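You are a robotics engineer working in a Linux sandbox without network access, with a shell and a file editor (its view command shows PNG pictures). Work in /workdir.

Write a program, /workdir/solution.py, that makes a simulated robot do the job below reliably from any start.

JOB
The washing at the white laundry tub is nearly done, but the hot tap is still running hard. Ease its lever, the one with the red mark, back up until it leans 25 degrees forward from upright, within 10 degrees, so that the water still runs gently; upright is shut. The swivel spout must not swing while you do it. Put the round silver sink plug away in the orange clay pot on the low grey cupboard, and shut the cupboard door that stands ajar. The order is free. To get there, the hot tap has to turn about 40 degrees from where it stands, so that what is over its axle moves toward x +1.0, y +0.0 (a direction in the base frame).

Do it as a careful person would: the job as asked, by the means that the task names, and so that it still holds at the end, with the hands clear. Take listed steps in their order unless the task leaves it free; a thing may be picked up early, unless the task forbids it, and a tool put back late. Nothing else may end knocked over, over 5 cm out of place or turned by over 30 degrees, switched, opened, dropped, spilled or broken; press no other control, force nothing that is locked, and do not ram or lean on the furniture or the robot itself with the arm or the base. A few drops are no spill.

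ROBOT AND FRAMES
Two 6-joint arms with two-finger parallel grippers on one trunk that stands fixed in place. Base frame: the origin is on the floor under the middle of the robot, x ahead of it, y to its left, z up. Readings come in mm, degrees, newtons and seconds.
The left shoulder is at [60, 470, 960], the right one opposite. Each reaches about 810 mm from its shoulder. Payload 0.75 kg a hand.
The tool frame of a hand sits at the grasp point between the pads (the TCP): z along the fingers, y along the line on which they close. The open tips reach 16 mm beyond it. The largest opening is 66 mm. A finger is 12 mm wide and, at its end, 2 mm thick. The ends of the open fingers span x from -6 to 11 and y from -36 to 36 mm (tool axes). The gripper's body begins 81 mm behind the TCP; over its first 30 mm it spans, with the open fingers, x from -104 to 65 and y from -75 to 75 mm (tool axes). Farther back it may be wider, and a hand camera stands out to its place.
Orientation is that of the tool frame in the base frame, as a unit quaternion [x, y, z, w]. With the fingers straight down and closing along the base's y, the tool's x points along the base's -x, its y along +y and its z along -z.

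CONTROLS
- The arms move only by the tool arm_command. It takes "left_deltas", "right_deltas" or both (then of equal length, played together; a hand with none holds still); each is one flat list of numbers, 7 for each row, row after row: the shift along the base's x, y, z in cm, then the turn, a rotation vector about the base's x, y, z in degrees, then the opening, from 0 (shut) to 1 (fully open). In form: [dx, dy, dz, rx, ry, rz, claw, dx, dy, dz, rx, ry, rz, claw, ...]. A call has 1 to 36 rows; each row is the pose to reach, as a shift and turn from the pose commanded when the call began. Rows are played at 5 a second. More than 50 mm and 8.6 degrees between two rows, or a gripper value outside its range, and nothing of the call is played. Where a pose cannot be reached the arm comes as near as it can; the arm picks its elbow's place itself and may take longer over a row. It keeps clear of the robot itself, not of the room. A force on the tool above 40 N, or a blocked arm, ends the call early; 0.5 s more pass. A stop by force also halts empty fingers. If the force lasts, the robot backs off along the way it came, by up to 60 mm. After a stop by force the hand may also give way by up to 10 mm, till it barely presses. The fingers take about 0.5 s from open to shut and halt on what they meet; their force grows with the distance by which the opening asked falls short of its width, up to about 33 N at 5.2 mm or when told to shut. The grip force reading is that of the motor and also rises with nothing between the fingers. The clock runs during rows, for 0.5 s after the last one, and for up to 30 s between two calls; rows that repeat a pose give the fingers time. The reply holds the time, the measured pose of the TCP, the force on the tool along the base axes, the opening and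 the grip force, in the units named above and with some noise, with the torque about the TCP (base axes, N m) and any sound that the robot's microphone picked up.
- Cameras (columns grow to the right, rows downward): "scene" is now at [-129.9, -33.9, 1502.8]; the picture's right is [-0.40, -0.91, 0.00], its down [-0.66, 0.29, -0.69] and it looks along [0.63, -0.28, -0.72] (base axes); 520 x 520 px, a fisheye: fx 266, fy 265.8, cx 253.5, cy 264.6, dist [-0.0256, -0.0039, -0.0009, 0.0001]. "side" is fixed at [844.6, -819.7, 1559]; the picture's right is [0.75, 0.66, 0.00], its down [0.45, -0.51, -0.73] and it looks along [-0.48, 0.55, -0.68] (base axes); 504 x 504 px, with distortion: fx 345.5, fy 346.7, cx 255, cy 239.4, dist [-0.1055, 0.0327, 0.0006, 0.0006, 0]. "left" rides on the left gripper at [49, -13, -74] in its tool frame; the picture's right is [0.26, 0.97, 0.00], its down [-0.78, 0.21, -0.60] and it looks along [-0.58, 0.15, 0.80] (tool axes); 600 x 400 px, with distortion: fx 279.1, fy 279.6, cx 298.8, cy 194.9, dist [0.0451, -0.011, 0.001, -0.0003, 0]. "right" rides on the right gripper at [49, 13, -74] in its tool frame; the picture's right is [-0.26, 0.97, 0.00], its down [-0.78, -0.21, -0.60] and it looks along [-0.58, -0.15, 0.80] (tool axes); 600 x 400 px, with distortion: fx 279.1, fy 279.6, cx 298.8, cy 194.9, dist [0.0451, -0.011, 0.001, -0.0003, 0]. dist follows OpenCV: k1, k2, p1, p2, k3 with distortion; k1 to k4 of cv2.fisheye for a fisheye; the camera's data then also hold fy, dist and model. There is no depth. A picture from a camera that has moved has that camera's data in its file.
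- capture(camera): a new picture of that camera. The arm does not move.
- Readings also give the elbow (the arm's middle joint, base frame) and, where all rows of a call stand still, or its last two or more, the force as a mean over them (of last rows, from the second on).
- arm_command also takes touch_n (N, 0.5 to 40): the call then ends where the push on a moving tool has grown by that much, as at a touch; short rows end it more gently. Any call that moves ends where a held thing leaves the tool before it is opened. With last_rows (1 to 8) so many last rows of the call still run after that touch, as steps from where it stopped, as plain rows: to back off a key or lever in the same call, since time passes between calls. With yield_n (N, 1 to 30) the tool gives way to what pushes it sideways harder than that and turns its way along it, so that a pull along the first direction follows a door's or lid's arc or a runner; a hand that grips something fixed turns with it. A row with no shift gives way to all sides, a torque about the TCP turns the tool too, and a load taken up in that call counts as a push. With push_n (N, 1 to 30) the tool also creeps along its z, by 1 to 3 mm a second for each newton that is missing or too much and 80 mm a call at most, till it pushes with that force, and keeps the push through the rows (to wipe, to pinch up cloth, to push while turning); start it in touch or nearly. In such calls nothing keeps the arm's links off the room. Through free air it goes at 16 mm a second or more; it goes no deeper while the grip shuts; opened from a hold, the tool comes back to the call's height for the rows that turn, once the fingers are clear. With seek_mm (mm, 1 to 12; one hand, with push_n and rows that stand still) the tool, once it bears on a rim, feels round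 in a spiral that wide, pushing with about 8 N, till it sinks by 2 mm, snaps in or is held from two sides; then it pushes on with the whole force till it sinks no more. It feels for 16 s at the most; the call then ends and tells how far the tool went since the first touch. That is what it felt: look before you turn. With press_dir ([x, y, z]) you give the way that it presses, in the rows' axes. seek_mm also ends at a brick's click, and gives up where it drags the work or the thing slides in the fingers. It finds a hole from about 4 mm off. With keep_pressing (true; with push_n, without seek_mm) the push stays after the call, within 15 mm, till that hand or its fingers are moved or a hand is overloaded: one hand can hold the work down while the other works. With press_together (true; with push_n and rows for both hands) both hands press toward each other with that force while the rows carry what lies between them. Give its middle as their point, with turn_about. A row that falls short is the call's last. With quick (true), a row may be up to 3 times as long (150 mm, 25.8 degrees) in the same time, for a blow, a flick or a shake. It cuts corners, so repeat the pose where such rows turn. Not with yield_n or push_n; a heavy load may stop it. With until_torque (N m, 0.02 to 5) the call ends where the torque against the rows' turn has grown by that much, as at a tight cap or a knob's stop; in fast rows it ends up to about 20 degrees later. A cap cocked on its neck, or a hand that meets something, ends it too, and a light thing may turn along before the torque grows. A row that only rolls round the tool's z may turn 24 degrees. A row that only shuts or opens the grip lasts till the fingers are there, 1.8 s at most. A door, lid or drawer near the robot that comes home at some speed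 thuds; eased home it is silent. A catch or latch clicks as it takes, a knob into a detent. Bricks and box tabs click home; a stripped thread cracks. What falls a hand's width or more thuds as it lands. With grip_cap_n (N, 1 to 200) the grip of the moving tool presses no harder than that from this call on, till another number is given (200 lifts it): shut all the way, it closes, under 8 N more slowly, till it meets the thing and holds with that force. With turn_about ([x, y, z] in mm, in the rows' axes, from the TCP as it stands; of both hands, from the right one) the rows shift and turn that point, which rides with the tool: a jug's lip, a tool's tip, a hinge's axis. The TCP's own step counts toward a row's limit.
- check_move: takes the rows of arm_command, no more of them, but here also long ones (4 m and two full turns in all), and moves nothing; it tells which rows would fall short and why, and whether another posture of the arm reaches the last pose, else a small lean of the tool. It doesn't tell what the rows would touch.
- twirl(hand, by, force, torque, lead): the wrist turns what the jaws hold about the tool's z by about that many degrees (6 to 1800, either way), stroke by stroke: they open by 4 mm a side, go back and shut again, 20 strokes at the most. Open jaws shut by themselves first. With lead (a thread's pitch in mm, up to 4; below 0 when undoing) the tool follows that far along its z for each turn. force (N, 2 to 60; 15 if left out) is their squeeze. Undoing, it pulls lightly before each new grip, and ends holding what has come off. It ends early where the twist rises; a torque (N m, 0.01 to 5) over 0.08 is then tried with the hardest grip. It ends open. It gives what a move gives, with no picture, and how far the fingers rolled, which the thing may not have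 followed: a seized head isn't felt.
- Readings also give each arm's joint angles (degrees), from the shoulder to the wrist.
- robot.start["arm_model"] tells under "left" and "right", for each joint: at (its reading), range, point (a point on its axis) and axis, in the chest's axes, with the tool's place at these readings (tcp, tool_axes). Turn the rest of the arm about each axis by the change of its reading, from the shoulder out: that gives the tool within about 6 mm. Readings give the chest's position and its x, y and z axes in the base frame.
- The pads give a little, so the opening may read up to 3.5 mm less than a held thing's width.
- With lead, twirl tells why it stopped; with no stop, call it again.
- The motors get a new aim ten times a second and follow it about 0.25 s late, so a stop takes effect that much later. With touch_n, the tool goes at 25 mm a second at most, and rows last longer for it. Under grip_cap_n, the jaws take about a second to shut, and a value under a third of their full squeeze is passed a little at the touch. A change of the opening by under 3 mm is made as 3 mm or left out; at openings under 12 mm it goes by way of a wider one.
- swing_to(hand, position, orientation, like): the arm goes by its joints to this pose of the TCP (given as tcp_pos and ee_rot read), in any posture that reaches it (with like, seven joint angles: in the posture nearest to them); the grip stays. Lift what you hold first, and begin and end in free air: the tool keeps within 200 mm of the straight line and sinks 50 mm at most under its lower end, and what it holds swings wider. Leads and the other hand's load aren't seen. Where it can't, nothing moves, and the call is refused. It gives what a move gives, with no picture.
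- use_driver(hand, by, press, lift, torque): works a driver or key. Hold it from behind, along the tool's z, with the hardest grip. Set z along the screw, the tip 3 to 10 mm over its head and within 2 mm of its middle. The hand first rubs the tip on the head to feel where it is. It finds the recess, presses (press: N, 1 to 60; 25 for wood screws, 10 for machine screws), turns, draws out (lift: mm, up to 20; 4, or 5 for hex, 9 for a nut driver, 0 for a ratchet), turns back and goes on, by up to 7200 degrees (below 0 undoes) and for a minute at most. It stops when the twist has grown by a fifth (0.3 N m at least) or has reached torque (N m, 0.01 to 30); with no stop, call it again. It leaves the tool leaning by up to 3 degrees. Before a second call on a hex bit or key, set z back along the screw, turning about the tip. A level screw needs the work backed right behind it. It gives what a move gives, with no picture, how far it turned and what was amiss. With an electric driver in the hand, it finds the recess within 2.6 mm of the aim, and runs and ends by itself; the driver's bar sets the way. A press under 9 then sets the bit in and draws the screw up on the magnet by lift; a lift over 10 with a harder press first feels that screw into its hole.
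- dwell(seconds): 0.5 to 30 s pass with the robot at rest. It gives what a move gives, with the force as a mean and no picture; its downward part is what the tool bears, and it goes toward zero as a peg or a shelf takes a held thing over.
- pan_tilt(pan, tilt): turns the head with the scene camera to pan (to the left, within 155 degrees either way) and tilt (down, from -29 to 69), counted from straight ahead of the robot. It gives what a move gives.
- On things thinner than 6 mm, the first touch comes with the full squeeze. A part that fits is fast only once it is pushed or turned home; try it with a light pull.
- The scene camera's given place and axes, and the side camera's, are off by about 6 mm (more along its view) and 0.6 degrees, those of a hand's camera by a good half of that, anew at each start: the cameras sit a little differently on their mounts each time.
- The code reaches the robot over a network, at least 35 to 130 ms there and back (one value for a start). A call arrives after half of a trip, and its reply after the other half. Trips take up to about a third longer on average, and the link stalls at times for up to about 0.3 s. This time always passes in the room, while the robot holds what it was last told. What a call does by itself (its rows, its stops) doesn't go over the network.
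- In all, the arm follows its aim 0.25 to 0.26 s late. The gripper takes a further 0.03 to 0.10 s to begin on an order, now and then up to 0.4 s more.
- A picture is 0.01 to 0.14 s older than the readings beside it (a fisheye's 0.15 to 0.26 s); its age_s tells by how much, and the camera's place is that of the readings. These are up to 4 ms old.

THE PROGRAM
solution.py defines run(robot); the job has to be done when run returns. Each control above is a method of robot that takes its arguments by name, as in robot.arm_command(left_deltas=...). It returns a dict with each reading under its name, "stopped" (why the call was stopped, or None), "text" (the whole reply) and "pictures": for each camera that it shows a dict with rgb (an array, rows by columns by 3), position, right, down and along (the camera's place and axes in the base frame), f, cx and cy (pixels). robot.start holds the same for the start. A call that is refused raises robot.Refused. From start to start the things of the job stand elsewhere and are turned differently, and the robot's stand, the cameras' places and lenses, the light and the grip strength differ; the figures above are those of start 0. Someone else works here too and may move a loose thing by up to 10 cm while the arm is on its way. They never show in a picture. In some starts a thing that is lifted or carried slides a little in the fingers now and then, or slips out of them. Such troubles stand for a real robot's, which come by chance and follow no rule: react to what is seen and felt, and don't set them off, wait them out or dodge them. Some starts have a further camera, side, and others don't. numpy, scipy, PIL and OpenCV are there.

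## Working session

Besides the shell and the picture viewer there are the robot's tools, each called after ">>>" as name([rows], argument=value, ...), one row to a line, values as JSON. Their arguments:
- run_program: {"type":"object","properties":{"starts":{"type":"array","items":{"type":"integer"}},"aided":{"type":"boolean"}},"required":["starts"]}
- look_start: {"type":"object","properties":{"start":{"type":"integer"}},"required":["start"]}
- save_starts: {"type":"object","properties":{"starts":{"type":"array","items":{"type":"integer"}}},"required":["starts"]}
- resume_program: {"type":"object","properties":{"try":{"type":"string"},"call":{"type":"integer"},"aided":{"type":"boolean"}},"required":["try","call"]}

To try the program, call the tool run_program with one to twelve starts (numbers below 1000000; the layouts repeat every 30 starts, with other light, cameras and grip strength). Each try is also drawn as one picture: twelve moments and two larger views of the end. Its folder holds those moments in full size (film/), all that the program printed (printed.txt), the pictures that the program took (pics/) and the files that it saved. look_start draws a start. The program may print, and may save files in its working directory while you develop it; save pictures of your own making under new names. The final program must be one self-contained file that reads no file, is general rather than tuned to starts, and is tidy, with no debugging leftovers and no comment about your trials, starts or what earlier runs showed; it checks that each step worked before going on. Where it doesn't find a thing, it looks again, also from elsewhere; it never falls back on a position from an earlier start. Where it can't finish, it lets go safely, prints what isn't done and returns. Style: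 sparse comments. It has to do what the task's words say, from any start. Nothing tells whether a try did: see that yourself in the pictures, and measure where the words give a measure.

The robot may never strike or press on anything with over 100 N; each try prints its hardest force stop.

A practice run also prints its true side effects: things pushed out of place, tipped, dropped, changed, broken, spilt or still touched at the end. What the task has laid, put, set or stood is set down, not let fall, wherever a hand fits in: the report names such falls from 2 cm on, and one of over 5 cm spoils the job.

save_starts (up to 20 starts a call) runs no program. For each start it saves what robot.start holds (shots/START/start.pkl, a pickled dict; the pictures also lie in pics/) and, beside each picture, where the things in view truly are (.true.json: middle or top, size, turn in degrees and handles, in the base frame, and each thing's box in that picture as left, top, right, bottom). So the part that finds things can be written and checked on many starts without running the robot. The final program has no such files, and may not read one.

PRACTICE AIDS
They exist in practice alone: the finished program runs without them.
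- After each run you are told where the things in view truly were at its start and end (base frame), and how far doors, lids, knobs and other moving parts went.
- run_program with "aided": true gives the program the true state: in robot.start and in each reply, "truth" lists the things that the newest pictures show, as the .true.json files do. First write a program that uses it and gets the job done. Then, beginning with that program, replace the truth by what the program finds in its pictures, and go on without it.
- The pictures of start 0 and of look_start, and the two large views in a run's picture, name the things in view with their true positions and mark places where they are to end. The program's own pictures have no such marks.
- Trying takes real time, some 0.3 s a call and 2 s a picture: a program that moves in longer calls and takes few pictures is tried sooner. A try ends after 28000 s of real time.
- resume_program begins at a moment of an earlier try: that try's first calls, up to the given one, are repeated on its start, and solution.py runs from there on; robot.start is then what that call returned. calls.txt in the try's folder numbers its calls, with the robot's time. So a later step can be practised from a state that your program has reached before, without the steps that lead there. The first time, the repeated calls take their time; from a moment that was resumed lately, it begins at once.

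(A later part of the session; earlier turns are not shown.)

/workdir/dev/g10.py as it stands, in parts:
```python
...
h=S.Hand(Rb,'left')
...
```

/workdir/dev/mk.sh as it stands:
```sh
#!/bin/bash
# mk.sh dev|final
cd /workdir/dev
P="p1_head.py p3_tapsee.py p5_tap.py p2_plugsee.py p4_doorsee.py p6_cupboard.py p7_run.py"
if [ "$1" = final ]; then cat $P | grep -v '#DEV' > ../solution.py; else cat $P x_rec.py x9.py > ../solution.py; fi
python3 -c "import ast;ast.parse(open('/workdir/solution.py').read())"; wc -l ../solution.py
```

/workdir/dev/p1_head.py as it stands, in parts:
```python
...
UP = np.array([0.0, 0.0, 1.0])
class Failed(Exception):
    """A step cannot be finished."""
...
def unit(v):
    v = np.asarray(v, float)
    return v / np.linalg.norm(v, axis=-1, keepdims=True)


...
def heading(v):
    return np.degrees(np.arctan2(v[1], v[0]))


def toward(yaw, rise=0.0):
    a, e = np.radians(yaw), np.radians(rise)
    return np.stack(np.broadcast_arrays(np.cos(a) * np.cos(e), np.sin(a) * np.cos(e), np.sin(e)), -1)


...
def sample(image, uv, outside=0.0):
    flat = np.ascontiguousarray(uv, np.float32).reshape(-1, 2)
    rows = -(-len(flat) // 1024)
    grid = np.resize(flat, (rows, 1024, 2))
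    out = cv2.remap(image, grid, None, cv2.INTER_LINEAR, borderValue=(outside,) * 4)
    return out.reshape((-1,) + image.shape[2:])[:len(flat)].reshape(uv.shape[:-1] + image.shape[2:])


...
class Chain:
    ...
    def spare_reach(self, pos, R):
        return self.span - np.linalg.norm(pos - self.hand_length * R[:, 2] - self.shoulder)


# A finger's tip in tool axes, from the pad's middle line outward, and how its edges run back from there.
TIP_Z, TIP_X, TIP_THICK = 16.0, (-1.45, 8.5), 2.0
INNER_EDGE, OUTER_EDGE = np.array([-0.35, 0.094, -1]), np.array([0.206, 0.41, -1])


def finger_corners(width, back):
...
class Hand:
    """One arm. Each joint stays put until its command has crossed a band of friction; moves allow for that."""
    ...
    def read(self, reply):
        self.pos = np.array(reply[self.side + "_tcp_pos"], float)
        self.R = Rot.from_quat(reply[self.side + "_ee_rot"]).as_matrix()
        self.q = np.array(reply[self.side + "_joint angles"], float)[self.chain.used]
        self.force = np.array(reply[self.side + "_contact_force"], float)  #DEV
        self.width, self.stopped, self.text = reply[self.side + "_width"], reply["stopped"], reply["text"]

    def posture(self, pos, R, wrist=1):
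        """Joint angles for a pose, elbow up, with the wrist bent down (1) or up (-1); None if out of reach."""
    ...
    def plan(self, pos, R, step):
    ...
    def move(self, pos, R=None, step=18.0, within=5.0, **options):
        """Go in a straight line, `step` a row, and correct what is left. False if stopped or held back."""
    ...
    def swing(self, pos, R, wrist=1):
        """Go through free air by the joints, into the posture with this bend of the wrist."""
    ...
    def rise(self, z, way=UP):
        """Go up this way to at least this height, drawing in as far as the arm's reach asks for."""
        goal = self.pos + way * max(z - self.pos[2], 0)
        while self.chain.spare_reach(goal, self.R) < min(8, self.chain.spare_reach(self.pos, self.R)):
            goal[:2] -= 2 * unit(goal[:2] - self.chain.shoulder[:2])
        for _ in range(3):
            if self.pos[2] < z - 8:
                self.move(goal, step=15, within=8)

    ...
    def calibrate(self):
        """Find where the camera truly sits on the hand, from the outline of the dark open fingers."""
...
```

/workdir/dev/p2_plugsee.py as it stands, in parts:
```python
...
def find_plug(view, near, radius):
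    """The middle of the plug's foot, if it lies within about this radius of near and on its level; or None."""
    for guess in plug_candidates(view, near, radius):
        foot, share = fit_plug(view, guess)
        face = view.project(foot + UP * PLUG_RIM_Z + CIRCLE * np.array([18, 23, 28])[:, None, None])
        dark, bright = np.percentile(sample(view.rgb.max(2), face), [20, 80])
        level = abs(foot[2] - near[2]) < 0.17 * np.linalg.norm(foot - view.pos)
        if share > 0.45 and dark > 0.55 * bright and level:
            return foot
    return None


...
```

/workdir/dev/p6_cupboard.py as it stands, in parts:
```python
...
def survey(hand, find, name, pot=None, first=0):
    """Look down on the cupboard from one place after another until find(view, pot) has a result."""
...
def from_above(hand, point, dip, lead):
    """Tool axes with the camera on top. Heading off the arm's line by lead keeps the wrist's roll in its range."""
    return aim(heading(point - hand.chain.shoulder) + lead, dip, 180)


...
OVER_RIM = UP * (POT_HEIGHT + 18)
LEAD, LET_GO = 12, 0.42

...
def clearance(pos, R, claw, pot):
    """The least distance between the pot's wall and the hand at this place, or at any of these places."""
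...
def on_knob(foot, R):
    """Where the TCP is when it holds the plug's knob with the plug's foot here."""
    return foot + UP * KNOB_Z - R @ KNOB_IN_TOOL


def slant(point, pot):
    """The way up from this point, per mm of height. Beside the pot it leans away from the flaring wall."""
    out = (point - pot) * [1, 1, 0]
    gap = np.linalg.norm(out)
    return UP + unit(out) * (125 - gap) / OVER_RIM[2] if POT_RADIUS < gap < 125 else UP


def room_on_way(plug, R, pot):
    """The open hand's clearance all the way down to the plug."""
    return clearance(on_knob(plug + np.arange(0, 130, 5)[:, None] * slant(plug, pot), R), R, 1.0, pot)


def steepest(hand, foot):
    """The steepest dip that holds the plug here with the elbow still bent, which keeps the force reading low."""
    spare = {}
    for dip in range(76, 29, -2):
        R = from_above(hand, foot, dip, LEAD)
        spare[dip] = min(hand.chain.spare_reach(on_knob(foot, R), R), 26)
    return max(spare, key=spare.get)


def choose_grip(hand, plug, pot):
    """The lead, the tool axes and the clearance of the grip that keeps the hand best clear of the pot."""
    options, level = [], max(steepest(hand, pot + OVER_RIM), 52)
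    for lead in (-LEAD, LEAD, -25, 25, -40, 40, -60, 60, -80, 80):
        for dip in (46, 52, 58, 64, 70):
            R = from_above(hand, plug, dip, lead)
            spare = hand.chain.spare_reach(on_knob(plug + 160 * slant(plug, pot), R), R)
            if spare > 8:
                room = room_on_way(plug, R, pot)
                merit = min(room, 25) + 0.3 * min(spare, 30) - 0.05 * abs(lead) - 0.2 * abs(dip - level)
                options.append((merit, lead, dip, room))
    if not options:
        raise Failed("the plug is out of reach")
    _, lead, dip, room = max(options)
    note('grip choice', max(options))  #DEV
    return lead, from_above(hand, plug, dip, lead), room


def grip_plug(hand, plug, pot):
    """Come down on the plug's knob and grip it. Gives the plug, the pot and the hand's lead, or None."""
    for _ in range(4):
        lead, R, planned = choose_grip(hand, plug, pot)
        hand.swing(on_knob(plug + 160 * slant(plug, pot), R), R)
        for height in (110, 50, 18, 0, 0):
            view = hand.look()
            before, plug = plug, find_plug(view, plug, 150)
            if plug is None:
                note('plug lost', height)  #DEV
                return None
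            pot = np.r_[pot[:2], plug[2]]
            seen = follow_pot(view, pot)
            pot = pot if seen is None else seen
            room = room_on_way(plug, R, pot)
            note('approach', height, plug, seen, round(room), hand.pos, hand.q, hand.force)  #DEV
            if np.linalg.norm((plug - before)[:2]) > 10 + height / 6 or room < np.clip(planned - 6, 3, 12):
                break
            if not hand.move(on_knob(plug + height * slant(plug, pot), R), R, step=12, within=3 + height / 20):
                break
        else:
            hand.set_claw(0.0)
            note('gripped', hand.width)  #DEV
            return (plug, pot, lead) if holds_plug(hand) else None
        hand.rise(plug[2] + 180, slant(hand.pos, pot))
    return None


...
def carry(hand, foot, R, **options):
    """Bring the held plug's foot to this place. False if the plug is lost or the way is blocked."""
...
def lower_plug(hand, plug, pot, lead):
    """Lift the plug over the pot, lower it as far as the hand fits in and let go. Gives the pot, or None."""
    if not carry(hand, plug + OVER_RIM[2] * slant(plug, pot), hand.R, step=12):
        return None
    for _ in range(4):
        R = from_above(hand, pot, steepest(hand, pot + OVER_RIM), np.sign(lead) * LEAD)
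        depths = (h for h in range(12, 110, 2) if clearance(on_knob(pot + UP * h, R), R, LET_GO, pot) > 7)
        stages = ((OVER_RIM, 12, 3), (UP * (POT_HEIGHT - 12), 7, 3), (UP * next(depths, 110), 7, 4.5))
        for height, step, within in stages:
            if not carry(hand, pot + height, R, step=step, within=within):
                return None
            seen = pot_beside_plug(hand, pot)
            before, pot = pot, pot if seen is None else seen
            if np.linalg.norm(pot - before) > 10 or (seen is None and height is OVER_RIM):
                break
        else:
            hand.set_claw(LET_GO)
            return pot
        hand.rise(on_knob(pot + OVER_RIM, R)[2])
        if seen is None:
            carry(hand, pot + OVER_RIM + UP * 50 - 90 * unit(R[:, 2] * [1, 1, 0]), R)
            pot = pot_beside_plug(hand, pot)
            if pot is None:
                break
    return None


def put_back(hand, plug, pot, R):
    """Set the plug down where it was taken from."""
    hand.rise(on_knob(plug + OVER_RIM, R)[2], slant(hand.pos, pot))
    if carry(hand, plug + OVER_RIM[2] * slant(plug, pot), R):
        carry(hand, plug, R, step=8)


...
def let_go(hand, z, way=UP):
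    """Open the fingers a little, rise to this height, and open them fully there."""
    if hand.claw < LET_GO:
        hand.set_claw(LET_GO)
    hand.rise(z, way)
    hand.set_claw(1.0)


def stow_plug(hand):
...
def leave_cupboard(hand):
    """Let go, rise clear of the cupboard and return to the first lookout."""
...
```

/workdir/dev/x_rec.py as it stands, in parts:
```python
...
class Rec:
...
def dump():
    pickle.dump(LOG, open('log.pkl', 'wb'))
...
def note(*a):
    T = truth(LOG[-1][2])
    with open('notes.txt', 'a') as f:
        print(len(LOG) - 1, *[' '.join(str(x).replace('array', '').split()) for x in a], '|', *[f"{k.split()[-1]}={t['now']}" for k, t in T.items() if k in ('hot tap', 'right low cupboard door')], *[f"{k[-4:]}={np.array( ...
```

```bash
cd /workdir/dev; python3 - <<'E'
def rep(a,b):
    global s
    assert s.count(a)==1,a
    s=s.replace(a,b)
s=open('p1_head.py').read()
rep('''        return self.span - np.linalg.norm(pos - self.hand_length * R[:, 2] - self.shoulder)
''','''        return self.span - np.linalg.norm(pos - self.hand_length * R[:, 2] - self.shoulder)

    def draw_in(self, pos, R, spare):
        """The level shift toward the shoulder that leaves at least this much reach to spare."""
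        arm = pos - self.hand_length * R[:, 2] - self.shoulder
        allowed = np.sqrt((self.span - spare) ** 2 - arm[2] ** 2)
        return arm * [1, 1, 0] * min(allowed / np.hypot(arm[0], arm[1]) - 1, 0)
''')
rep('''        while self.chain.spare_reach(goal, self.R) < min(8, self.chain.spare_reach(self.pos, self.R)):
            goal[:2] -= 2 * unit(goal[:2] - self.chain.shoulder[:2])
''','''        goal += self.chain.draw_in(goal, self.R, min(self.chain.spare_reach(self.pos, self.R), 12))
''')
open('p1_head.py','w').write(s)

s=open('p6_cupboard.py').read()
rep('''def room_on_way(plug, R, pot):
    """The open hand's clearance all the way down to the plug."""
    return clearance(on_knob(plug + np.arange(0, 130, 5)[:, None] * slant(plug, pot), R), R, 1.0, pot)
''','''def above(hand, plug, pot, R, height):
    """The place at this height on the way to the plug and back: clear of the pot, and within easy reach."""
    foot = plug + height * slant(plug, pot)
    spare = min(hand.chain.spare_reach(on_knob(plug, R), R), EASY_REACH)
    return foot + hand.chain.draw_in(on_knob(foot, R), R, spare)


def room_on_way(hand, plug, pot, R):
    """The open hand's clearance all the way down to the plug."""
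    return clearance([on_knob(above(hand, plug, pot, R, height), R) for height in range(0, 130, 6)], R, 1.0, pot)
''')
rep("LEAD, LET_GO = 12, 0.42","LEAD, LET_GO, EASY_REACH = 12, 0.42, 26.0")
rep("on_knob(foot, R), R), 26)","on_knob(foot, R), R), EASY_REACH)")
rep('''    for lead in (-LEAD, LEAD, -25, 25, -40, 40, -60, 60, -80, 80):
''','''    for lead in np.outer((LEAD, 22, 32, 42, 52, 65), (-1, 1)).ravel():
''')
rep('''            spare = hand.chain.spare_reach(on_knob(plug + 160 * slant(plug, pot), R), R)
            if spare > 8:
                room = room_on_way(plug, R, pot)
''','''            if hand.chain.spare_reach(on_knob(plug, R), R) > 12:
                room = room_on_way(hand, plug, pot, R)
                spare = hand.chain.spare_reach(on_knob(plug + UP * 160, R), R)
''')
rep('''                options.append((merit, lead, dip, room))
    if not options:
        raise Failed("the plug is out of reach")
''','''                if room > 3:
                    options.append((merit, lead, dip, room))
    if not options:
        return None
''')
rep('''    """The lead, the tool axes and the clearance of the grip that keeps the hand best clear of the pot."""''','''    """The lead, tool axes and clearance of the grip that keeps the hand best clear of the pot; or None."""''')
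rep('''        lead, R, planned = choose_grip(hand, plug, pot)
        hand.swing(on_knob(plug + 160 * slant(plug, pot), R), R)
''','''        grip = choose_grip(hand, plug, pot)
        if grip is None:
            return None
        lead, R, planned = grip
        hand.swing(on_knob(above(hand, plug, pot, R, 160), R), R)
''')
rep("room = room_on_way(plug, R, pot)\n            note","room = room_on_way(hand, plug, pot, R)\n            note")
rep("if not hand.move(on_knob(plug + height * slant(plug, pot), R), R, step=12, within=3 + height / 20):","if not hand.move(on_knob(above(hand, plug, pot, R, height), R), R, step=12, within=3 + height / 20):")
rep("if not carry(hand, plug + OVER_RIM[2] * slant(plug, pot), hand.R, step=12):","if not carry(hand, above(hand, plug, pot, hand.R, OVER_RIM[2]), hand.R, step=12):")
rep("    if carry(hand, plug + OVER_RIM[2] * slant(plug, pot), R):","    if carry(hand, above(hand, plug, pot, R, OVER_RIM[2]), R):")
open('p6_cupboard.py','w').write(s)

s=open('p2_plugsee.py').read()
rep('''        dark, bright = np.percentile(sample(view.rgb.max(2), face), [20, 80])
        level = abs(foot[2] - near[2]) < 0.17 * np.linalg.norm(foot - view.pos)
        if share > 0.45 and dark > 0.55 * bright and level:
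            return foot
''','''        face = sample(view.rgb.max(2), face)[sample(view.clear, face) > 0.99]
        level = abs(foot[2] - near[2]) < 0.17 * np.linalg.norm(guess - view.pos)
        if level and len(face) > 60 and share > (0.3 if np.linalg.norm(foot - near) < 10 else 0.45):
            dark, bright = np.percentile(face, [20, 80])
            if dark > 0.55 * bright:
                return foot
''')
open('p2_plugsee.py','w').write(s)
E
./mk.sh dev
cat > g12.py <<'E'
from g10 import *
def walk(pos,R,q0,p0,R0):
    h.q,h.pos,h.R=q0,p0,R0
    path=h.plan(pos,R,12)
    return None if path is None else path[-1]
def one(c):
    plug,pot=c
    g=choose_grip(h,plug,pot)
    if g is None: return 'none',0,0,0
    lead,R,room=g; sp=h.chain.spare_reach(on_knob(plug,R),R)
    p=on_knob(above(h,plug,pot,R,160),R); q=h.posture(p,R)
    if q is None: return 'posture',lead,room,sp
    R2=from_above(h,pot,steepest(h,pot+OVER_RIM),np.sign(lead)*LEAD); M=R
    for name,t,Rt in [(str(k),on_knob(above(h,plug,pot,R,k),R),R) for k in (110,50,18,0,133)]+[('pot',on_knob(pot+OVER_RIM,R2),R2)]:
        q=walk(t,Rt,q,p,M); p,M=t,Rt
        if q is None: return 'walk'+name,lead,room,sp
    return 'ok',lead,room,sp
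if __name__=='__main__':
    allc=cases+[(np.r_[a,800.],np.r_[b,800.]) for a,b,_ in lay]
    with Pool(2) as P: o=P.map(one,allc)
    import collections
    print(collections.Counter(x[0] for x in o), collections.Counter(int(x[1]) for x in o))
    for c,x in zip(allc,o):
        if x[0]!='ok' or x[2]<12 or x[3]<26:
            d=c[0]-c[1]; print(c[0][:2].round(),c[1][:2],'d',round(np.linalg.norm(d)),'b',round(heading(d)),x[0],np.round(x[1:]))
E
time OMP_NUM_THREADS=1 python3 g12.py
```

```text
1040 ../solution.py
Counter({'ok': 426, 'none': 9}) Counter({12: 232, -12: 88, -32: 34, -42: 30, -22: 28, 0: 9, -52: 7, -65: 6, 32: 1})
[667. 144.] [614.  60.] d 99 b 58 ok [-42.  20.  16.]
[663. 138.] [614.  60.] d 93 b 58 ok [-32.  10.  35.]
[652. 137.] [591.  60.] d 98 b 52 ok [-42.  17.  26.]
[654. 112.] [591.  60.] d 82 b 40 none [0 0 0]
[626.  96.] [584.  19.] d 88 b 62 ok [-32.  10.  45.]
[624.  89.] [584.  19.] d 80 b 60 ok [-42.   7.  24.]
[641. 133.] [595.  60.] d 87 b 58 ok [-32.   6.  51.]
[652. 132.] [592.  60.] d 94 b 50 ok [-42.  13.  23.]
[632. 130.] [592.  60.] d 81 b 60 ok [-42.   5.  39.]
[630. 129.] [592.  60.] d 79 b 61 ok [-42.   4.  40.]
[643. 139.] [592.  60.] d 94 b 57 ok [-32.  11.  53.]
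[674.  49.] [586.  10.] d 96 b 24 none [0 0 0]
[645.  70.] [586.  10.] d 85 b 46 none [0 0 0]
[655.  53.] [586.  10.] d 81 b 32 none [0 0 0]
[681. 117.] [618.  60.] d 85 b 42 none [0 0 0]
[676. 140.] [618.  60.] d 99 b 54 ok [-32.  10.  24.]
[607. 121.] [549.  60.] d 85 b 46 ok [-42.   4.  55.]
[611. 108.] [549.  60.] d 78 b 38 none [0 0 0]
[631. 112.] [549.  60.] d 97 b 33 none [0 0 0]
[664. 140.] [640.  60.] d 83 b 74 ok [-22.   5.  49.]
[706. 119.] [640.  60.] d 89 b 41 none [0 0 0]
[700. 117.] [640.  60.] d 83 b 44 none [0 0 0]
real	1m4.236s
user	2m4.291s
sys	0m0.183s
```

```bash
cd /workdir/dev; python3 - <<'E'
s=open('p6_cupboard.py').read()
a="merit = min(room, 25) + 0.3 * min(spare, 30) - 0.05 * abs(lead) - 0.2 * abs(dip - level)"
assert a in s
s=s.replace(a,"merit = min(room, 25) + min(room, 12) + 0.3 * min(spare, 30) - 0.05 * abs(lead) - 0.2 * abs(dip - level)")
open('p6_cupboard.py','w').write(s)
E
cat > x10.py <<'E'

def job(robot):
    global choose_grip
    left = Hand(robot, "left")
    left.calibrate()
    real = choose_grip
    for _ in range(3):
        plug, pot = survey(left, spot_plug, "the plug")
        k = int(abs(robot.start['left_tcp_pos'][0] * 10 + robot.start['left_tcp_pos'][1] * 10)) % 3
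        for d, a in [[(95, 52), (95, 58), (95, 64), (95, 72), (90, 80)], [(84, 60), (84, 70), (84, 80), (84, 90)], [(110, 48), (110, 56), (110, 64), (80, 95)]][k]:
            g = real(left, pot + d * toward(a), pot)
            if g and g[2] > 9: break
        lead, R, room = g
        choose_grip = lambda hand, plug, pot: (lead, R, room_on_way(hand, plug, pot, R))
        got = grip_plug(left, plug, pot)
        choose_grip = real
        if not got:
            let_go(left, pot[2] + 190); continue
        plug, pot, lead = got
        place = pot + d * toward(a)
        note('PLACE', d, a, place, room)
        if not carry(left, above(left, plug, pot, R, 133), R, step=12):
            let_go(left, pot[2] + 190); continue
        put_back(left, place, pot, R)
        let_go(left, pot[2] + 190, slant(left.pos, pot))
        break
    note('NOW STOW')
    try:
        stow_plug(left)
    except Failed as e:
        print('failed', e)
    leave_cupboard(left)

def run(robot):
    try:
        job(Rec(robot))
    finally:
        dump()
E
cat p1_head.py p3_tapsee.py p5_tap.py p2_plugsee.py p4_doorsee.py p6_cupboard.py x_rec.py x10.py > ../solution.py
```

```text
(no output)
```

>>> run_program(starts=[210,212,217,220,222,225,226,235], aided=true)

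```text
start 210: the program ran to its end; ended at 79 s after 61 calls; force stops 0; side effects: none; picture: runs/027_start210/film.png
truly, at the start (base frame, mm): hot tap middle [815.0, -417.0, 919.0], turned to 65.0 degrees (shut 0.0, open 85.0); plug middle [646.0, 213.0, 813.0], turned -54.0 degrees; clay pot middle [614.0, 60.0, 858.0], turned 180.0 degrees; right low cupboard door middle [391.0, 46.0, 441.0], turned to 25.0 degrees (shut 0.0, open 108.0); tap spout middle [756.0, -480.0, 1130.0], turned to 0.0 degrees (shut 0.0, open 60.0)
truly, at the end (base frame, mm): hot tap middle [815.0, -417.0, 919.0], turned to 65.0 degrees (shut 0.0, open 85.0); plug middle [615.0, 61.0, 821.0], turned -60.0 degrees; clay pot middle [614.0, 61.0, 858.0], turned 179.0 degrees; right low cupboard door middle [391.0, 46.0, 441.0], turned to 25.0 degrees (shut 0.0, open 108.0); tap spout middle [756.0, -480.0, 1130.0], turned to 0.0 degrees (shut 0.0, open 60.0); sponge middle [614.0, -50.0, 816.0]
truly, parts that move: hot tap turns from 0 (shut) to 85 (open) degrees: 65 at the start, 65 to 65 on the way, 65 at the end; right low cupboard door turns from 0 (shut) to 108 (open) degrees: 25 at the start, 25 to 25 on the way, 25 at the end; tap spout turns from 0 (shut) to 60 (open) degrees: 0 at the start, 0 to 0 on the way, 0 at the end

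start 212: the program ran to its end; ended at 122 s after 100 calls; force stops 0; side effects: none; picture: runs/027_start212/film.png
truly, at the start (base frame, mm): hot tap middle [815.0, -416.0, 919.0], turned to 65.0 degrees (shut 0.0, open 85.0); plug middle [618.0, 199.0, 813.0], turned -12.0 degrees; clay pot middle [591.0, 60.0, 858.0], turned -180.0 degrees; right low cupboard door middle [391.0, 46.0, 441.0], turned to 25.0 degrees (shut 0.0, open 108.0); tap spout middle [756.0, -480.0, 1130.0], turned to 0.0 degrees (shut 0.0, open 60.0)
truly, at the end (base frame, mm): hot tap middle [815.0, -416.0, 919.0], turned to 65.0 degrees (shut 0.0, open 85.0); plug middle [592.0, 60.0, 821.0], turned 22.0 degrees; clay pot middle [591.0, 60.0, 858.0], turned 180.0 degrees; right low cupboard door middle [391.0, 46.0, 441.0], turned to 25.0 degrees (shut 0.0, open 108.0); tap spout middle [756.0, -480.0, 1130.0], turned to 0.0 degrees (shut 0.0, open 60.0); sponge middle [591.0, -50.0, 816.0]
truly, parts that move: hot tap turns from 0 (shut) to 85 (open) degrees: 65 at the start, 65 to 65 on the way, 65 at the end; right low cupboard door turns from 0 (shut) to 108 (open) degrees: 25 at the start, 25 to 25 on the way, 25 at the end; tap spout turns from 0 (shut) to 60 (open) degrees: 0 at the start, 0 to 0 on the way, 0 at the end

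start 217: the program ran to its end; ended at 69 s after 55 calls; force stops 0; side effects: none; picture: runs/027_start217/film.png
truly, at the start (base frame, mm): hot tap middle [815.0, -417.0, 919.0], turned to 65.0 degrees (shut 0.0, open 85.0); plug middle [630.0, 192.0, 813.0], turned -126.0 degrees; clay pot middle [595.0, 60.0, 858.0], turned 180.0 degrees; right low cupboard door middle [391.0, 46.0, 441.0], turned to 25.0 degrees (shut 0.0, open 108.0); tap spout middle [756.0, -480.0, 1130.0], turned to 0.0 degrees (shut 0.0, open 60.0); sponge middle [595.0, -50.0, 816.0]
truly, at the end (base frame, mm): hot tap middle [815.0, -417.0, 919.0], turned to 65.0 degrees (shut 0.0, open 85.0); plug middle [595.0, 60.0, 821.0], turned -108.0 degrees; clay pot middle [595.0, 60.0, 858.0], turned 179.0 degrees; right low cupboard door middle [391.0, 46.0, 441.0], turned to 25.0 degrees (shut 0.0, open 108.0); tap spout middle [756.0, -480.0, 1130.0], turned to 0.0 degrees (shut 0.0, open 60.0); sponge middle [595.0, -50.0, 816.0]
truly, parts that move: hot tap turns from 0 (shut) to 85 (open) degrees: 65 at the start, 65 to 65 on the way, 65 at the end; right low cupboard door turns from 0 (shut) to 108 (open) degrees: 25 at the start, 25 to 25 on the way, 25 at the end; tap spout turns from 0 (shut) to 60 (open) degrees: 0 at the start, 0 to 0 on the way, 0 at the end

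start 220: the program ran to its end; ended at 83 s after 67 calls; force stops 0; side effects: none; picture: runs/027_start220/film.png
truly, at the start (base frame, mm): hot tap middle [815.0, -416.0, 919.0], turned to 65.0 degrees (shut 0.0, open 85.0); plug middle [624.0, 188.0, 813.0], turned 37.0 degrees; clay pot middle [592.0, 60.0, 858.0], turned -180.0 degrees; right low cupboard door middle [391.0, 46.0, 441.0], turned to 25.0 degrees (shut 0.0, open 108.0); tap spout middle [756.0, -480.0, 1130.0], turned to 0.0 degrees (shut 0.0, open 60.0); sponge middle [592.0, -50.0, 816.0]
truly, at the end (base frame, mm): hot tap middle [815.0, -416.0, 919.0], turned to 65.0 degrees (shut 0.0, open 85.0); plug middle [592.0, 61.0, 821.0], turned 61.0 degrees; clay pot middle [592.0, 61.0, 858.0], turned 180.0 degrees; right low cupboard door middle [391.0, 46.0, 441.0], turned to 25.0 degrees (shut 0.0, open 108.0); tap spout middle [756.0, -480.0, 1130.0], turned to 0.0 degrees (shut 0.0, open 60.0); sponge middle [592.0, -50.0, 816.0]
truly, parts that move: hot tap turns from 0 (shut) to 85 (open) degrees: 65 at the start, 65 to 65 on the way, 65 at the end; right low cupboard door turns from 0 (shut) to 108 (open) degrees: 25 at the start, 25 to 25 on the way, 25 at the end; tap spout turns from 0 (shut) to 60 (open) degrees: 0 at the start, 0 to 0 on the way, 0 at the end

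start 222: the program ran to its end; ended at 70 s after 60 calls; force stops 0; side effects: none; picture: runs/027_start222/film.png
truly, at the start (base frame, mm): hot tap middle [815.0, -467.0, 919.0], turned to 65.0 degrees (shut 0.0, open 85.0); plug middle [629.0, 133.0, 813.0], turned 27.0 degrees; clay pot middle [586.0, 10.0, 858.0], turned 180.0 degrees; right low cupboard door middle [391.0, -4.0, 441.0], turned to 25.0 degrees (shut 0.0, open 108.0); tap spout middle [756.0, -530.0, 1130.0], turned to 0.0 degrees (shut 0.0, open 60.0); sponge middle [586.0, -100.0, 816.0]
truly, at the end (base frame, mm): hot tap middle [815.0, -467.0, 919.0], turned to 65.0 degrees (shut 0.0, open 85.0); plug middle [697.0, 26.0, 813.0], turned 28.0 degrees; clay pot middle [586.0, 10.0, 858.0], turned 180.0 degrees; right low cupboard door middle [391.0, -4.0, 441.0], turned to 25.0 degrees (shut 0.0, open 108.0); tap spout middle [756.0, -530.0, 1130.0], turned to 0.0 degrees (shut 0.0, open 60.0)
truly, parts that move: hot tap turns from 0 (shut) to 85 (open) degrees: 65 at the start, 65 to 65 on the way, 65 at the end; right low cupboard door turns from 0 (shut) to 108 (open) degrees: 25 at the start, 25 to 25 on the way, 25 at the end; tap spout turns from 0 (shut) to 60 (open) degrees: 0 at the start, 0 to 0 on the way, 0 at the end
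failed the plug is not to be seen

start 225: the program ran to its end; ended at 96 s after 85 calls; force stops 2, the hardest at 40 N; side effects: none; picture: runs/027_start225/film.png
truly, at the start (base frame, mm): hot tap middle [815.0, -416.0, 919.0], turned to 65.0 degrees (shut 0.0, open 85.0); plug middle [571.0, 183.0, 813.0], turned -114.0 degrees; clay pot middle [549.0, 60.0, 858.0], turned -180.0 degrees; right low cupboard door middle [391.0, 46.0, 441.0], turned to 25.0 degrees (shut 0.0, open 108.0); tap spout middle [756.0, -480.0, 1130.0], turned to 0.0 degrees (shut 0.0, open 60.0); sponge middle [549.0, -50.0, 816.0]
truly, at the end (base frame, mm): hot tap middle [815.0, -416.0, 919.0], turned to 65.0 degrees (shut 0.0, open 85.0); plug middle [634.0, 147.0, 830.0], turned -110.0 degrees; clay pot middle [549.0, 60.0, 858.0], turned -180.0 degrees; right low cupboard door middle [391.0, 46.0, 441.0], turned to 25.0 degrees (shut 0.0, open 108.0); tap spout middle [756.0, -480.0, 1130.0], turned to 0.0 degrees (shut 0.0, open 60.0); sponge middle [549.0, -50.0, 816.0]
truly, parts that move: hot tap turns from 0 (shut) to 85 (open) degrees: 65 at the start, 65 to 65 on the way, 65 at the end; right low cupboard door turns from 0 (shut) to 108 (open) degrees: 25 at the start, 25 to 25 on the way, 25 at the end; tap spout turns from 0 (shut) to 60 (open) degrees: 0 at the start, 0 to 0 on the way, 0 at the end
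failed the plug is not to be seen

start 226: the program ran to its end; ended at 92 s after 72 calls; force stops 1, the hardest at 40 N; side effects: none; picture: runs/027_start226/film.png
truly, at the start (base frame, mm): hot tap middle [815.0, -416.0, 919.0], turned to 65.0 degrees (shut 0.0, open 85.0); plug middle [618.0, 193.0, 813.0], turned 58.0 degrees; clay pot middle [602.0, 60.0, 858.0], turned -180.0 degrees; right low cupboard door middle [391.0, 46.0, 441.0], turned to 25.0 degrees (shut 0.0, open 108.0); tap spout middle [756.0, -480.0, 1130.0], turned to 0.0 degrees (shut 0.0, open 60.0)
truly, at the end (base frame, mm): hot tap middle [815.0, -416.0, 919.0], turned to 65.0 degrees (shut 0.0, open 85.0); plug middle [602.0, 61.0, 821.0], turned 59.0 degrees; clay pot middle [602.0, 60.0, 858.0], turned 180.0 degrees; right low cupboard door middle [391.0, 46.0, 441.0], turned to 25.0 degrees (shut 0.0, open 108.0); tap spout middle [756.0, -480.0, 1130.0], turned to 0.0 degrees (shut 0.0, open 60.0); sponge middle [602.0, -50.0, 816.0]
truly, parts that move: hot tap turns from 0 (shut) to 85 (open) degrees: 65 at the start, 65 to 65 on the way, 65 at the end; right low cupboard door turns from 0 (shut) to 108 (open) degrees: 25 at the start, 25 to 25 on the way, 25 at the end; tap spout turns from 0 (shut) to 60 (open) degrees: 0 at the start, 0 to 0 on the way, 0 at the end

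start 235: the program ran to its end; ended at 68 s after 53 calls; force stops 0; side effects: none; picture: runs/027_start235/film.png
truly, at the start (base frame, mm): hot tap middle [815.0, -417.0, 919.0], turned to 65.0 degrees (shut 0.0, open 85.0); plug middle [671.0, 194.0, 813.0], turned 130.0 degrees; clay pot middle [640.0, 60.0, 858.0], turned 180.0 degrees; right low cupboard door middle [391.0, 46.0, 441.0], turned to 25.0 degrees (shut 0.0, open 108.0); tap spout middle [756.0, -480.0, 1130.0], turned to 0.0 degrees (shut 0.0, open 60.0)
truly, at the end (base frame, mm): hot tap middle [815.0, -417.0, 919.0], turned to 65.0 degrees (shut 0.0, open 85.0); plug middle [640.0, 60.0, 821.0], turned 141.0 degrees; clay pot middle [640.0, 60.0, 858.0], turned 180.0 degrees; right low cupboard door middle [391.0, 46.0, 441.0], turned to 25.0 degrees (shut 0.0, open 108.0); tap spout middle [756.0, -480.0, 1130.0], turned to 0.0 degrees (shut 0.0, open 60.0)
truly, parts that move: hot tap turns from 0 (shut) to 85 (open) degrees: 65 at the start, 65 to 65 on the way, 65 at the end; right low cupboard door turns from 0 (shut) to 108 (open) degrees: 25 at the start, 25 to 25 on the way, 25 at the end; tap spout turns from 0 (shut) to 60 (open) degrees: 0 at the start, 0 to 0 on the way, 0 at the end
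```

```bash
cd /workdir/dev; ./mk.sh dev; cat > nv.sh <<'E'
grep -E "survey the plug|grip choice|approach|gripped|short|plug lost|PLACE|NOW|carry" $1/notes.txt | sed -E 's/tap=[0-9.]+ door=-?[0-9.]+//; s/(approach [0-9]+ \[[^]]*\]) (\[[^]]*\]|None) (-?[0-9]+) \[[^]]*\] \[[^]]*\]/\1 room \3/; s/(carry \[[^]]*\] \[[^]]*\] [0-9.]+) \[[^]]*\]/\1/; s/([0-9]\.[0-9])[0-9]{5,}/\1/g; s/stopped in row ([0-9]+) \(left hand\): (.{30})[^|]*/STOP \2/' | cut -c1-175
E
for s in 210 212 217 220 235; do echo == $s; bash nv.sh /workdir/runs/027_start$s | sed -n '/PLACE/,$p' | grep -E "PLACE|choice|gripped|lost|short"; done; for s in 225 226; do echo == $s;  bash nv.sh /workdir/runs/027_start$s | sed -n '/PLACE/,$p' | grep -vE "approach (50|18)"; done; echo == 222;  bash nv.sh /workdir/runs/027_start222 | sed -n '/PLACE/,$p' | grep -vE "approach (50|18)" | head -14
```

```text
1040 ../solution.py
== 210
15 PLACE 84 70 [633.5 141.9 794.5] 12.4 |  plug=[646. 213. 814.]  pot=[614.  60. 858.]
24 grip choice (33.9, -32, 46, 18.1) |  plug=[636. 147. 813.]  pot=[614.  60. 858.]
32 plug lost 0 |  plug=[558. 171. 813.]  pot=[614.  60. 858.]
36 grip choice (45.4, 12, 52, 58.8) |  plug=[544. 176. 813.]  pot=[614.  60. 858.]
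48 gripped 19.1 |  plug=[546. 179. 814.]  pot=[614.  60. 858.]
== 212
15 PLACE 84 60 [628.8 135.6 795.8] 12.9 |  plug=[618. 199. 814.]  pot=[591.  60. 858.]
16 short 63 [-5.9 1.8 -1.2] |  plug=[615. 200. 813.]  pot=[591.  60. 858.]
21 grip choice (18.6, -52, 46, 12.9) |  plug=[615. 200. 813.]  pot=[591.  60. 858.]
46 gripped 18.9 |  plug=[549. 157. 814.]  pot=[591.  60. 858.]
46 PLACE 84 60 [629.1 129.3 796.5] 12.9 |  plug=[549. 157. 814.]  pot=[591.  60. 858.]
54 grip choice (18.7, -52, 46, 12.5) |  plug=[631. 129. 813.]  pot=[591.  60. 858.]
64 plug lost 0 |  plug=[631. 129. 813.]  pot=[591.  60. 858.]
69 grip choice (20.0, -52, 46, 12.4) |  plug=[631. 129. 813.]  pot=[591.  60. 858.]
81 gripped 18.9 |  plug=[631. 129. 814.]  pot=[591.  60. 858.]
== 217
15 PLACE 95 52 [649.9 135.9 793.4] 14.9 |  plug=[629. 191. 814.]  pot=[595.  60. 858.]
25 grip choice (22.5, -42, 46, 17.2) |  plug=[655. 137. 813.]  pot=[595.  60. 858.]
39 gripped 19.4 |  plug=[655. 137. 814.]  pot=[595.  60. 858.]
== 220
17 PLACE 95 52 [636.9 130. 793.7] 14.4 |  plug=[624. 188. 814.]  pot=[592.  60. 858.]
28 grip choice (29.6, -42, 46, 19.0) |  plug=[640. 137. 813.]  pot=[592.  60. 858.]
36 grip choice (21.9, -42, 46, 10.7) |  plug=[640. 137. 813.]  pot=[592.  60. 858.]
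48 gripped 18.6 |  plug=[642. 138. 814.]  pot=[592.  60. 858.]
== 235
15 PLACE 84 80 [653.1 143.9 799. ] 12.5 |  plug=[672. 194. 814.]  pot=[640.  60. 858.]
25 grip choice (28.7, -32, 46, 14.0) |  plug=[652. 145. 813.]  pot=[640.  60. 858.]
37 gripped 19.0 |  plug=[653. 145. 814.]  pot=[640.  60. 858.]
== 225
22 PLACE 110 48 [624.8 142.8 796.1] 21.3 |  plug=[546. 165. 814.]/1  pot=[549.  60. 858.]
23 carry [543.8 185.9 929.1] [-1.3 0.7 -1.8] 18.9 [-0.8 -1.5 -9. ] None |  plug=[543. 188. 944.]/1  pot=[549.  60. 858.]
24 carry [634.8 154. 929.1] [ 1.4 -0.5 -0.5] 18.9 [-26.7 9.2 -4. ] None |  plug=[636. 157. 944.]/2  pot=[549.  60. 858.]
25 short 25 [ 0. -0.1 13.4] |  plug=[631. 141. 840.]/20  pot=[549.  60. 858.]
26 short 23 [-14.6 2.7 20.2] |  plug=[631. 141. 839.]/21  pot=[549.  60. 858.]
27 short 20 [-9.6 -2. 28.5] |  plug=[632. 144. 836.]/25  pot=[549.  60. 858.]
28 short 20 [ 2.4 -1.1 0. ] |  plug=[632. 145. 835.]/26  pot=[549.  60. 858.]
28 carry [624.8 142.8 796.1] [ 4.5 -4.6 18.9] 19.0 [ 2.4 -1.1 0. ] STOP the force on the tool passed i|  plug=[632. 145. 835.]/26  pot=[549.  60. 858.]
29 short 19 [13.2 -5.2 14.5] |  plug=[632. 145. 835.]/26  pot=[549.  60. 858.]
30 short 18 [-18. 4.3 20.2] |  plug=[631. 145. 834.]/26  pot=[549.  60. 858.]
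31 short 18 [-14.1 0.7 27.2] |  plug=[632. 145. 835.]/26  pot=[549.  60. 858.]
33 short 19 [-16.2 6. 1.6] |  plug=[631. 145. 834.]/26  pot=[549.  60. 858.]
33 carry [624.8 142.8 796.1] [ 3.5 -4.9 17.7] 19.0 [-16.2 6. 1.6] STOP the force on the tool passed i|  plug=[631. 145. 834.]/26  pot=[549.  60. 858.]
36 NOW STOW |  plug=[634. 147. 830.]/33  pot=[549.  60. 858.]
38 survey the plug [555.6 48.8 811.3] None |  plug=[634. 147. 830.]/33  pot=[549.  60. 858.]
40 survey the plug None None |  plug=[634. 147. 830.]/33  pot=[549.  60. 858.]
42 survey the plug [554. 44.1 811.5] [650.1 140.7 811.5] |  plug=[634. 147. 830.]/33  pot=[549.  60. 858.]
42 grip choice (38.6, -32, 46, 28.2) |  plug=[634. 147. 830.]/33  pot=[549.  60. 858.]
44 plug lost 110 |  plug=[634. 147. 830.]/33  pot=[549.  60. 858.]
48 survey the plug None None |  plug=[634. 147. 830.]/33  pot=[549.  60. 858.]
50 survey the plug [555.5 44.1 809.9] None |  plug=[634. 147. 830.]/33  pot=[549.  60. 858.]
52 survey the plug [560. 48.6 810.9] [679.6 142.6 810.9] |  plug=[634. 147. 830.]/33  pot=[549.  60. 858.]
52 grip choice (33.3, -22, 46, 22.2) |  plug=[634. 147. 830.]/33  pot=[549.  60. 858.]
54 plug lost 110 |  plug=[634. 147. 830.]/33  pot=[549.  60. 858.]
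58 survey the plug [552.5 44.1 812.3] None |  plug=[634. 147. 830.]/33  pot=[549.  60. 858.]
60 survey the plug [560. 48.3 810.7] [682.3 142.3 810.7] |  plug=[634. 147. 830.]/33  pot=[549.  60. 858.]
60 grip choice (33.6, -22, 46, 23.2) |  plug=[634. 147. 830.]/33  pot=[549.  60. 858.]
62 plug lost 110 |  plug=[634. 147. 830.]/33  pot=[549.  60. 858.]
66 survey the plug [560.1 48.3 809.6] None |  plug=[634. 147. 830.]/33  pot=[549.  60. 858.]
68 survey the plug None None |  plug=[634. 147. 830.]/33  pot=[549.  60. 858.]
70 survey the plug [557.5 47.9 810.7] [699.8 149.4 810.7] |  plug=[634. 147. 830.]/33  pot=[549.  60. 858.]
70 grip choice (34.9, -12, 46, 30.6) |  plug=[634. 147. 830.]/33  pot=[549.  60. 858.]
72 plug lost 110 |  plug=[634. 147. 830.]/33  pot=[549.  60. 858.]
76 survey the plug None None |  plug=[634. 147. 830.]/33  pot=[549.  60. 858.]
78 survey the plug [556.9 47.9 811.3] None |  plug=[634. 147. 830.]/33  pot=[549.  60. 858.]
80 survey the plug None None |  plug=[634. 147. 830.]/33  pot=[549.  60. 858.]
82 survey the plug [553.9 43.6 811.6] None |  plug=[634. 147. 830.]/33  pot=[549.  60. 858.]
84 survey the plug [560.3 48.3 809.8] None |  plug=[634. 147. 830.]/33  pot=[549.  60. 858.]
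== 226
18 PLACE 84 60 [654.2 132.2 805.5] 9.3 |  plug=[618. 194. 815.]/2  pot=[602.  60. 858.]
20 carry [623.9 196.2 938.5] [-0.7 -0.2 0.1] 18.1 [ -3.1 0.3 -10.9] None |  plug=[619. 196. 948.]/2  pot=[602.  60. 858.]
22 carry [648.1 175.2 938.5] [ 1.3 -0.2 0.2] 18.1 [-36.2 9.1 -6.9] None |  plug=[646. 176. 947.]/1  pot=[602.  60. 858.]
23 carry [654.2 132.2 805.5] [-1.2 0.2 -0.7] 18.1 [-30.4 11.5 4.2] None |  plug=[648. 133. 814.]/2  pot=[602.  60. 858.]
26 NOW STOW |  plug=[647. 133. 813.]  pot=[602.  60. 858.]
28 survey the plug [589.3 34.1 794.4] [625.2 105.1 794.4] |  plug=[647. 133. 813.]  pot=[602.  60. 858.]
28 grip choice (13.1, -42, 46, 6.8) |  plug=[647. 133. 813.]  pot=[602.  60. 858.]
30 approach 110 [654.5 125.1 811.7] room 7 [-28.8 9.7 -3.3] |  plug=[647. 133. 813.]  pot=[602.  60. 858.]
31 grip choice (5.9, -42, 46, 5.9) |  plug=[647. 133. 813.]  pot=[602.  60. 858.]
33 approach 110 [655.3 123.4 812.2] room 7 [-30.8 9.9 -5.8] |  plug=[647. 133. 813.]  pot=[602.  60. 858.]
37 plug lost 18 |  plug=[563. 172. 814.]  pot=[602.  60. 858.]
41 survey the plug None [558.6 142.8 794.4] |  plug=[563. 172. 813.]  pot=[602.  60. 858.]
41 grip choice (45.4, -12, 52, 35.4) |  plug=[563. 172. 813.]  pot=[602.  60. 858.]
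43 approach 110 [566.7 162. 804.1] room 39 [ 3.1 -1.7 6.8] |  plug=[563. 172. 813.]  pot=[602.  60. 858.]
49 approach 0 [567. 174.1 805. ] room 41 [-0.7 0.2 6.5] |  plug=[563. 172. 813.]  pot=[602.  60. 858.]
51 approach 0 [566.9 175.4 805.2] room 41 [ 2.4 -1.5 5.7] |  plug=[563. 172. 813.]  pot=[602.  60. 858.]
53 gripped 18.7 |  plug=[562. 171. 814.]  pot=[602.  60. 858.]
55 carry [565.9 178. 938.2] [ 0.4 0.9 -0.9] 18.7 [ -0.3 0.4 -10.8] None |  plug=[564. 179. 946.]/1  pot=[602.  60. 858.]
60 carry [609.9 61. 938.2] [-1.1 -0.1 -2.4] 18.7 [ -2.6 1.4 -10. ] None |  plug=[608.  62. 943.]/2  pot=[602.  60. 858.]
62 carry [602.5 54.9 908.2] [-1. -1. 0.4] 18.7 [15.5 -9.7 3.9] None |  plug=[600.  55. 916.]/2  pot=[602.  60. 858.]
65 carry [603. 56. 889.2] [-0.9 0.2 2.3] 18.7 [-24.2 16.5 -2.3] None |  plug=[601.  57. 900.]/2  pot=[602.  60. 858.]
== 222
20 PLACE 95 52 [648. 89.9 805.5] 13.4 |  plug=[629. 132. 814.]  pot=[586.  10. 858.]
21 carry [634.8 138. 938.5] [ 1.4 0.3 -2.8] 19.4 [ -1.9 -0.3 -10.5] None |  plug=[633. 134. 943.]/1  pot=[586.  10. 858.]
23 carry [641.9 123.4 938.5] [ 0.6 -0.5 1.2] 19.4 [-9. 3.1 -0.2] None |  plug=[639. 119. 947.]  pot=[586.  10. 858.]
24 carry [648. 89.9 805.5] [0.9 0.7 0.5] 19.4 [-26.1 12.6 5.6] None |  plug=[644.  86. 814.]  pot=[586.  10. 858.]
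27 NOW STOW |  plug=[644.  86. 813.]  pot=[586.  10. 858.]
29 survey the plug [564.5 -17.5 789.5] [618.6 55.4 789.5] |  plug=[644.  86. 813.]  pot=[586.  10. 858.]
29 grip choice (20.1, -32, 46, 10.5) |  plug=[644.  86. 813.]  pot=[586.  10. 858.]
31 approach 110 [653.2 82. 786.5] room 33 [-23.1 11.6 -2.3] |  plug=[644.  86. 813.]  pot=[586.  10. 858.]
31 grip choice (35.0, -22, 46, 22.9) |  plug=[644.  86. 813.]  pot=[586.  10. 858.]
33 approach 110 [651.1 86.4 804.1] room -1 [-5.7 3.2 2. ] |  plug=[644.  86. 813.]  pot=[586.  10. 858.]
34 grip choice (14.4, -32, 46, 9.5) |  plug=[644.  86. 813.]  pot=[586.  10. 858.]
36 approach 110 [649.6 83.4 807.3] room 8 [-29.7 11. -6. ] |  plug=[644.  86. 813.]  pot=[586.  10. 858.]
44 survey the plug None None |  plug=[697.  26. 813.]  pot=[586.  10. 858.]
46 survey the plug [567. -17.1 786.1] [421.7 -13.4 786.1] |  plug=[697.  26. 813.]  pot=[586.  10. 858.]
```

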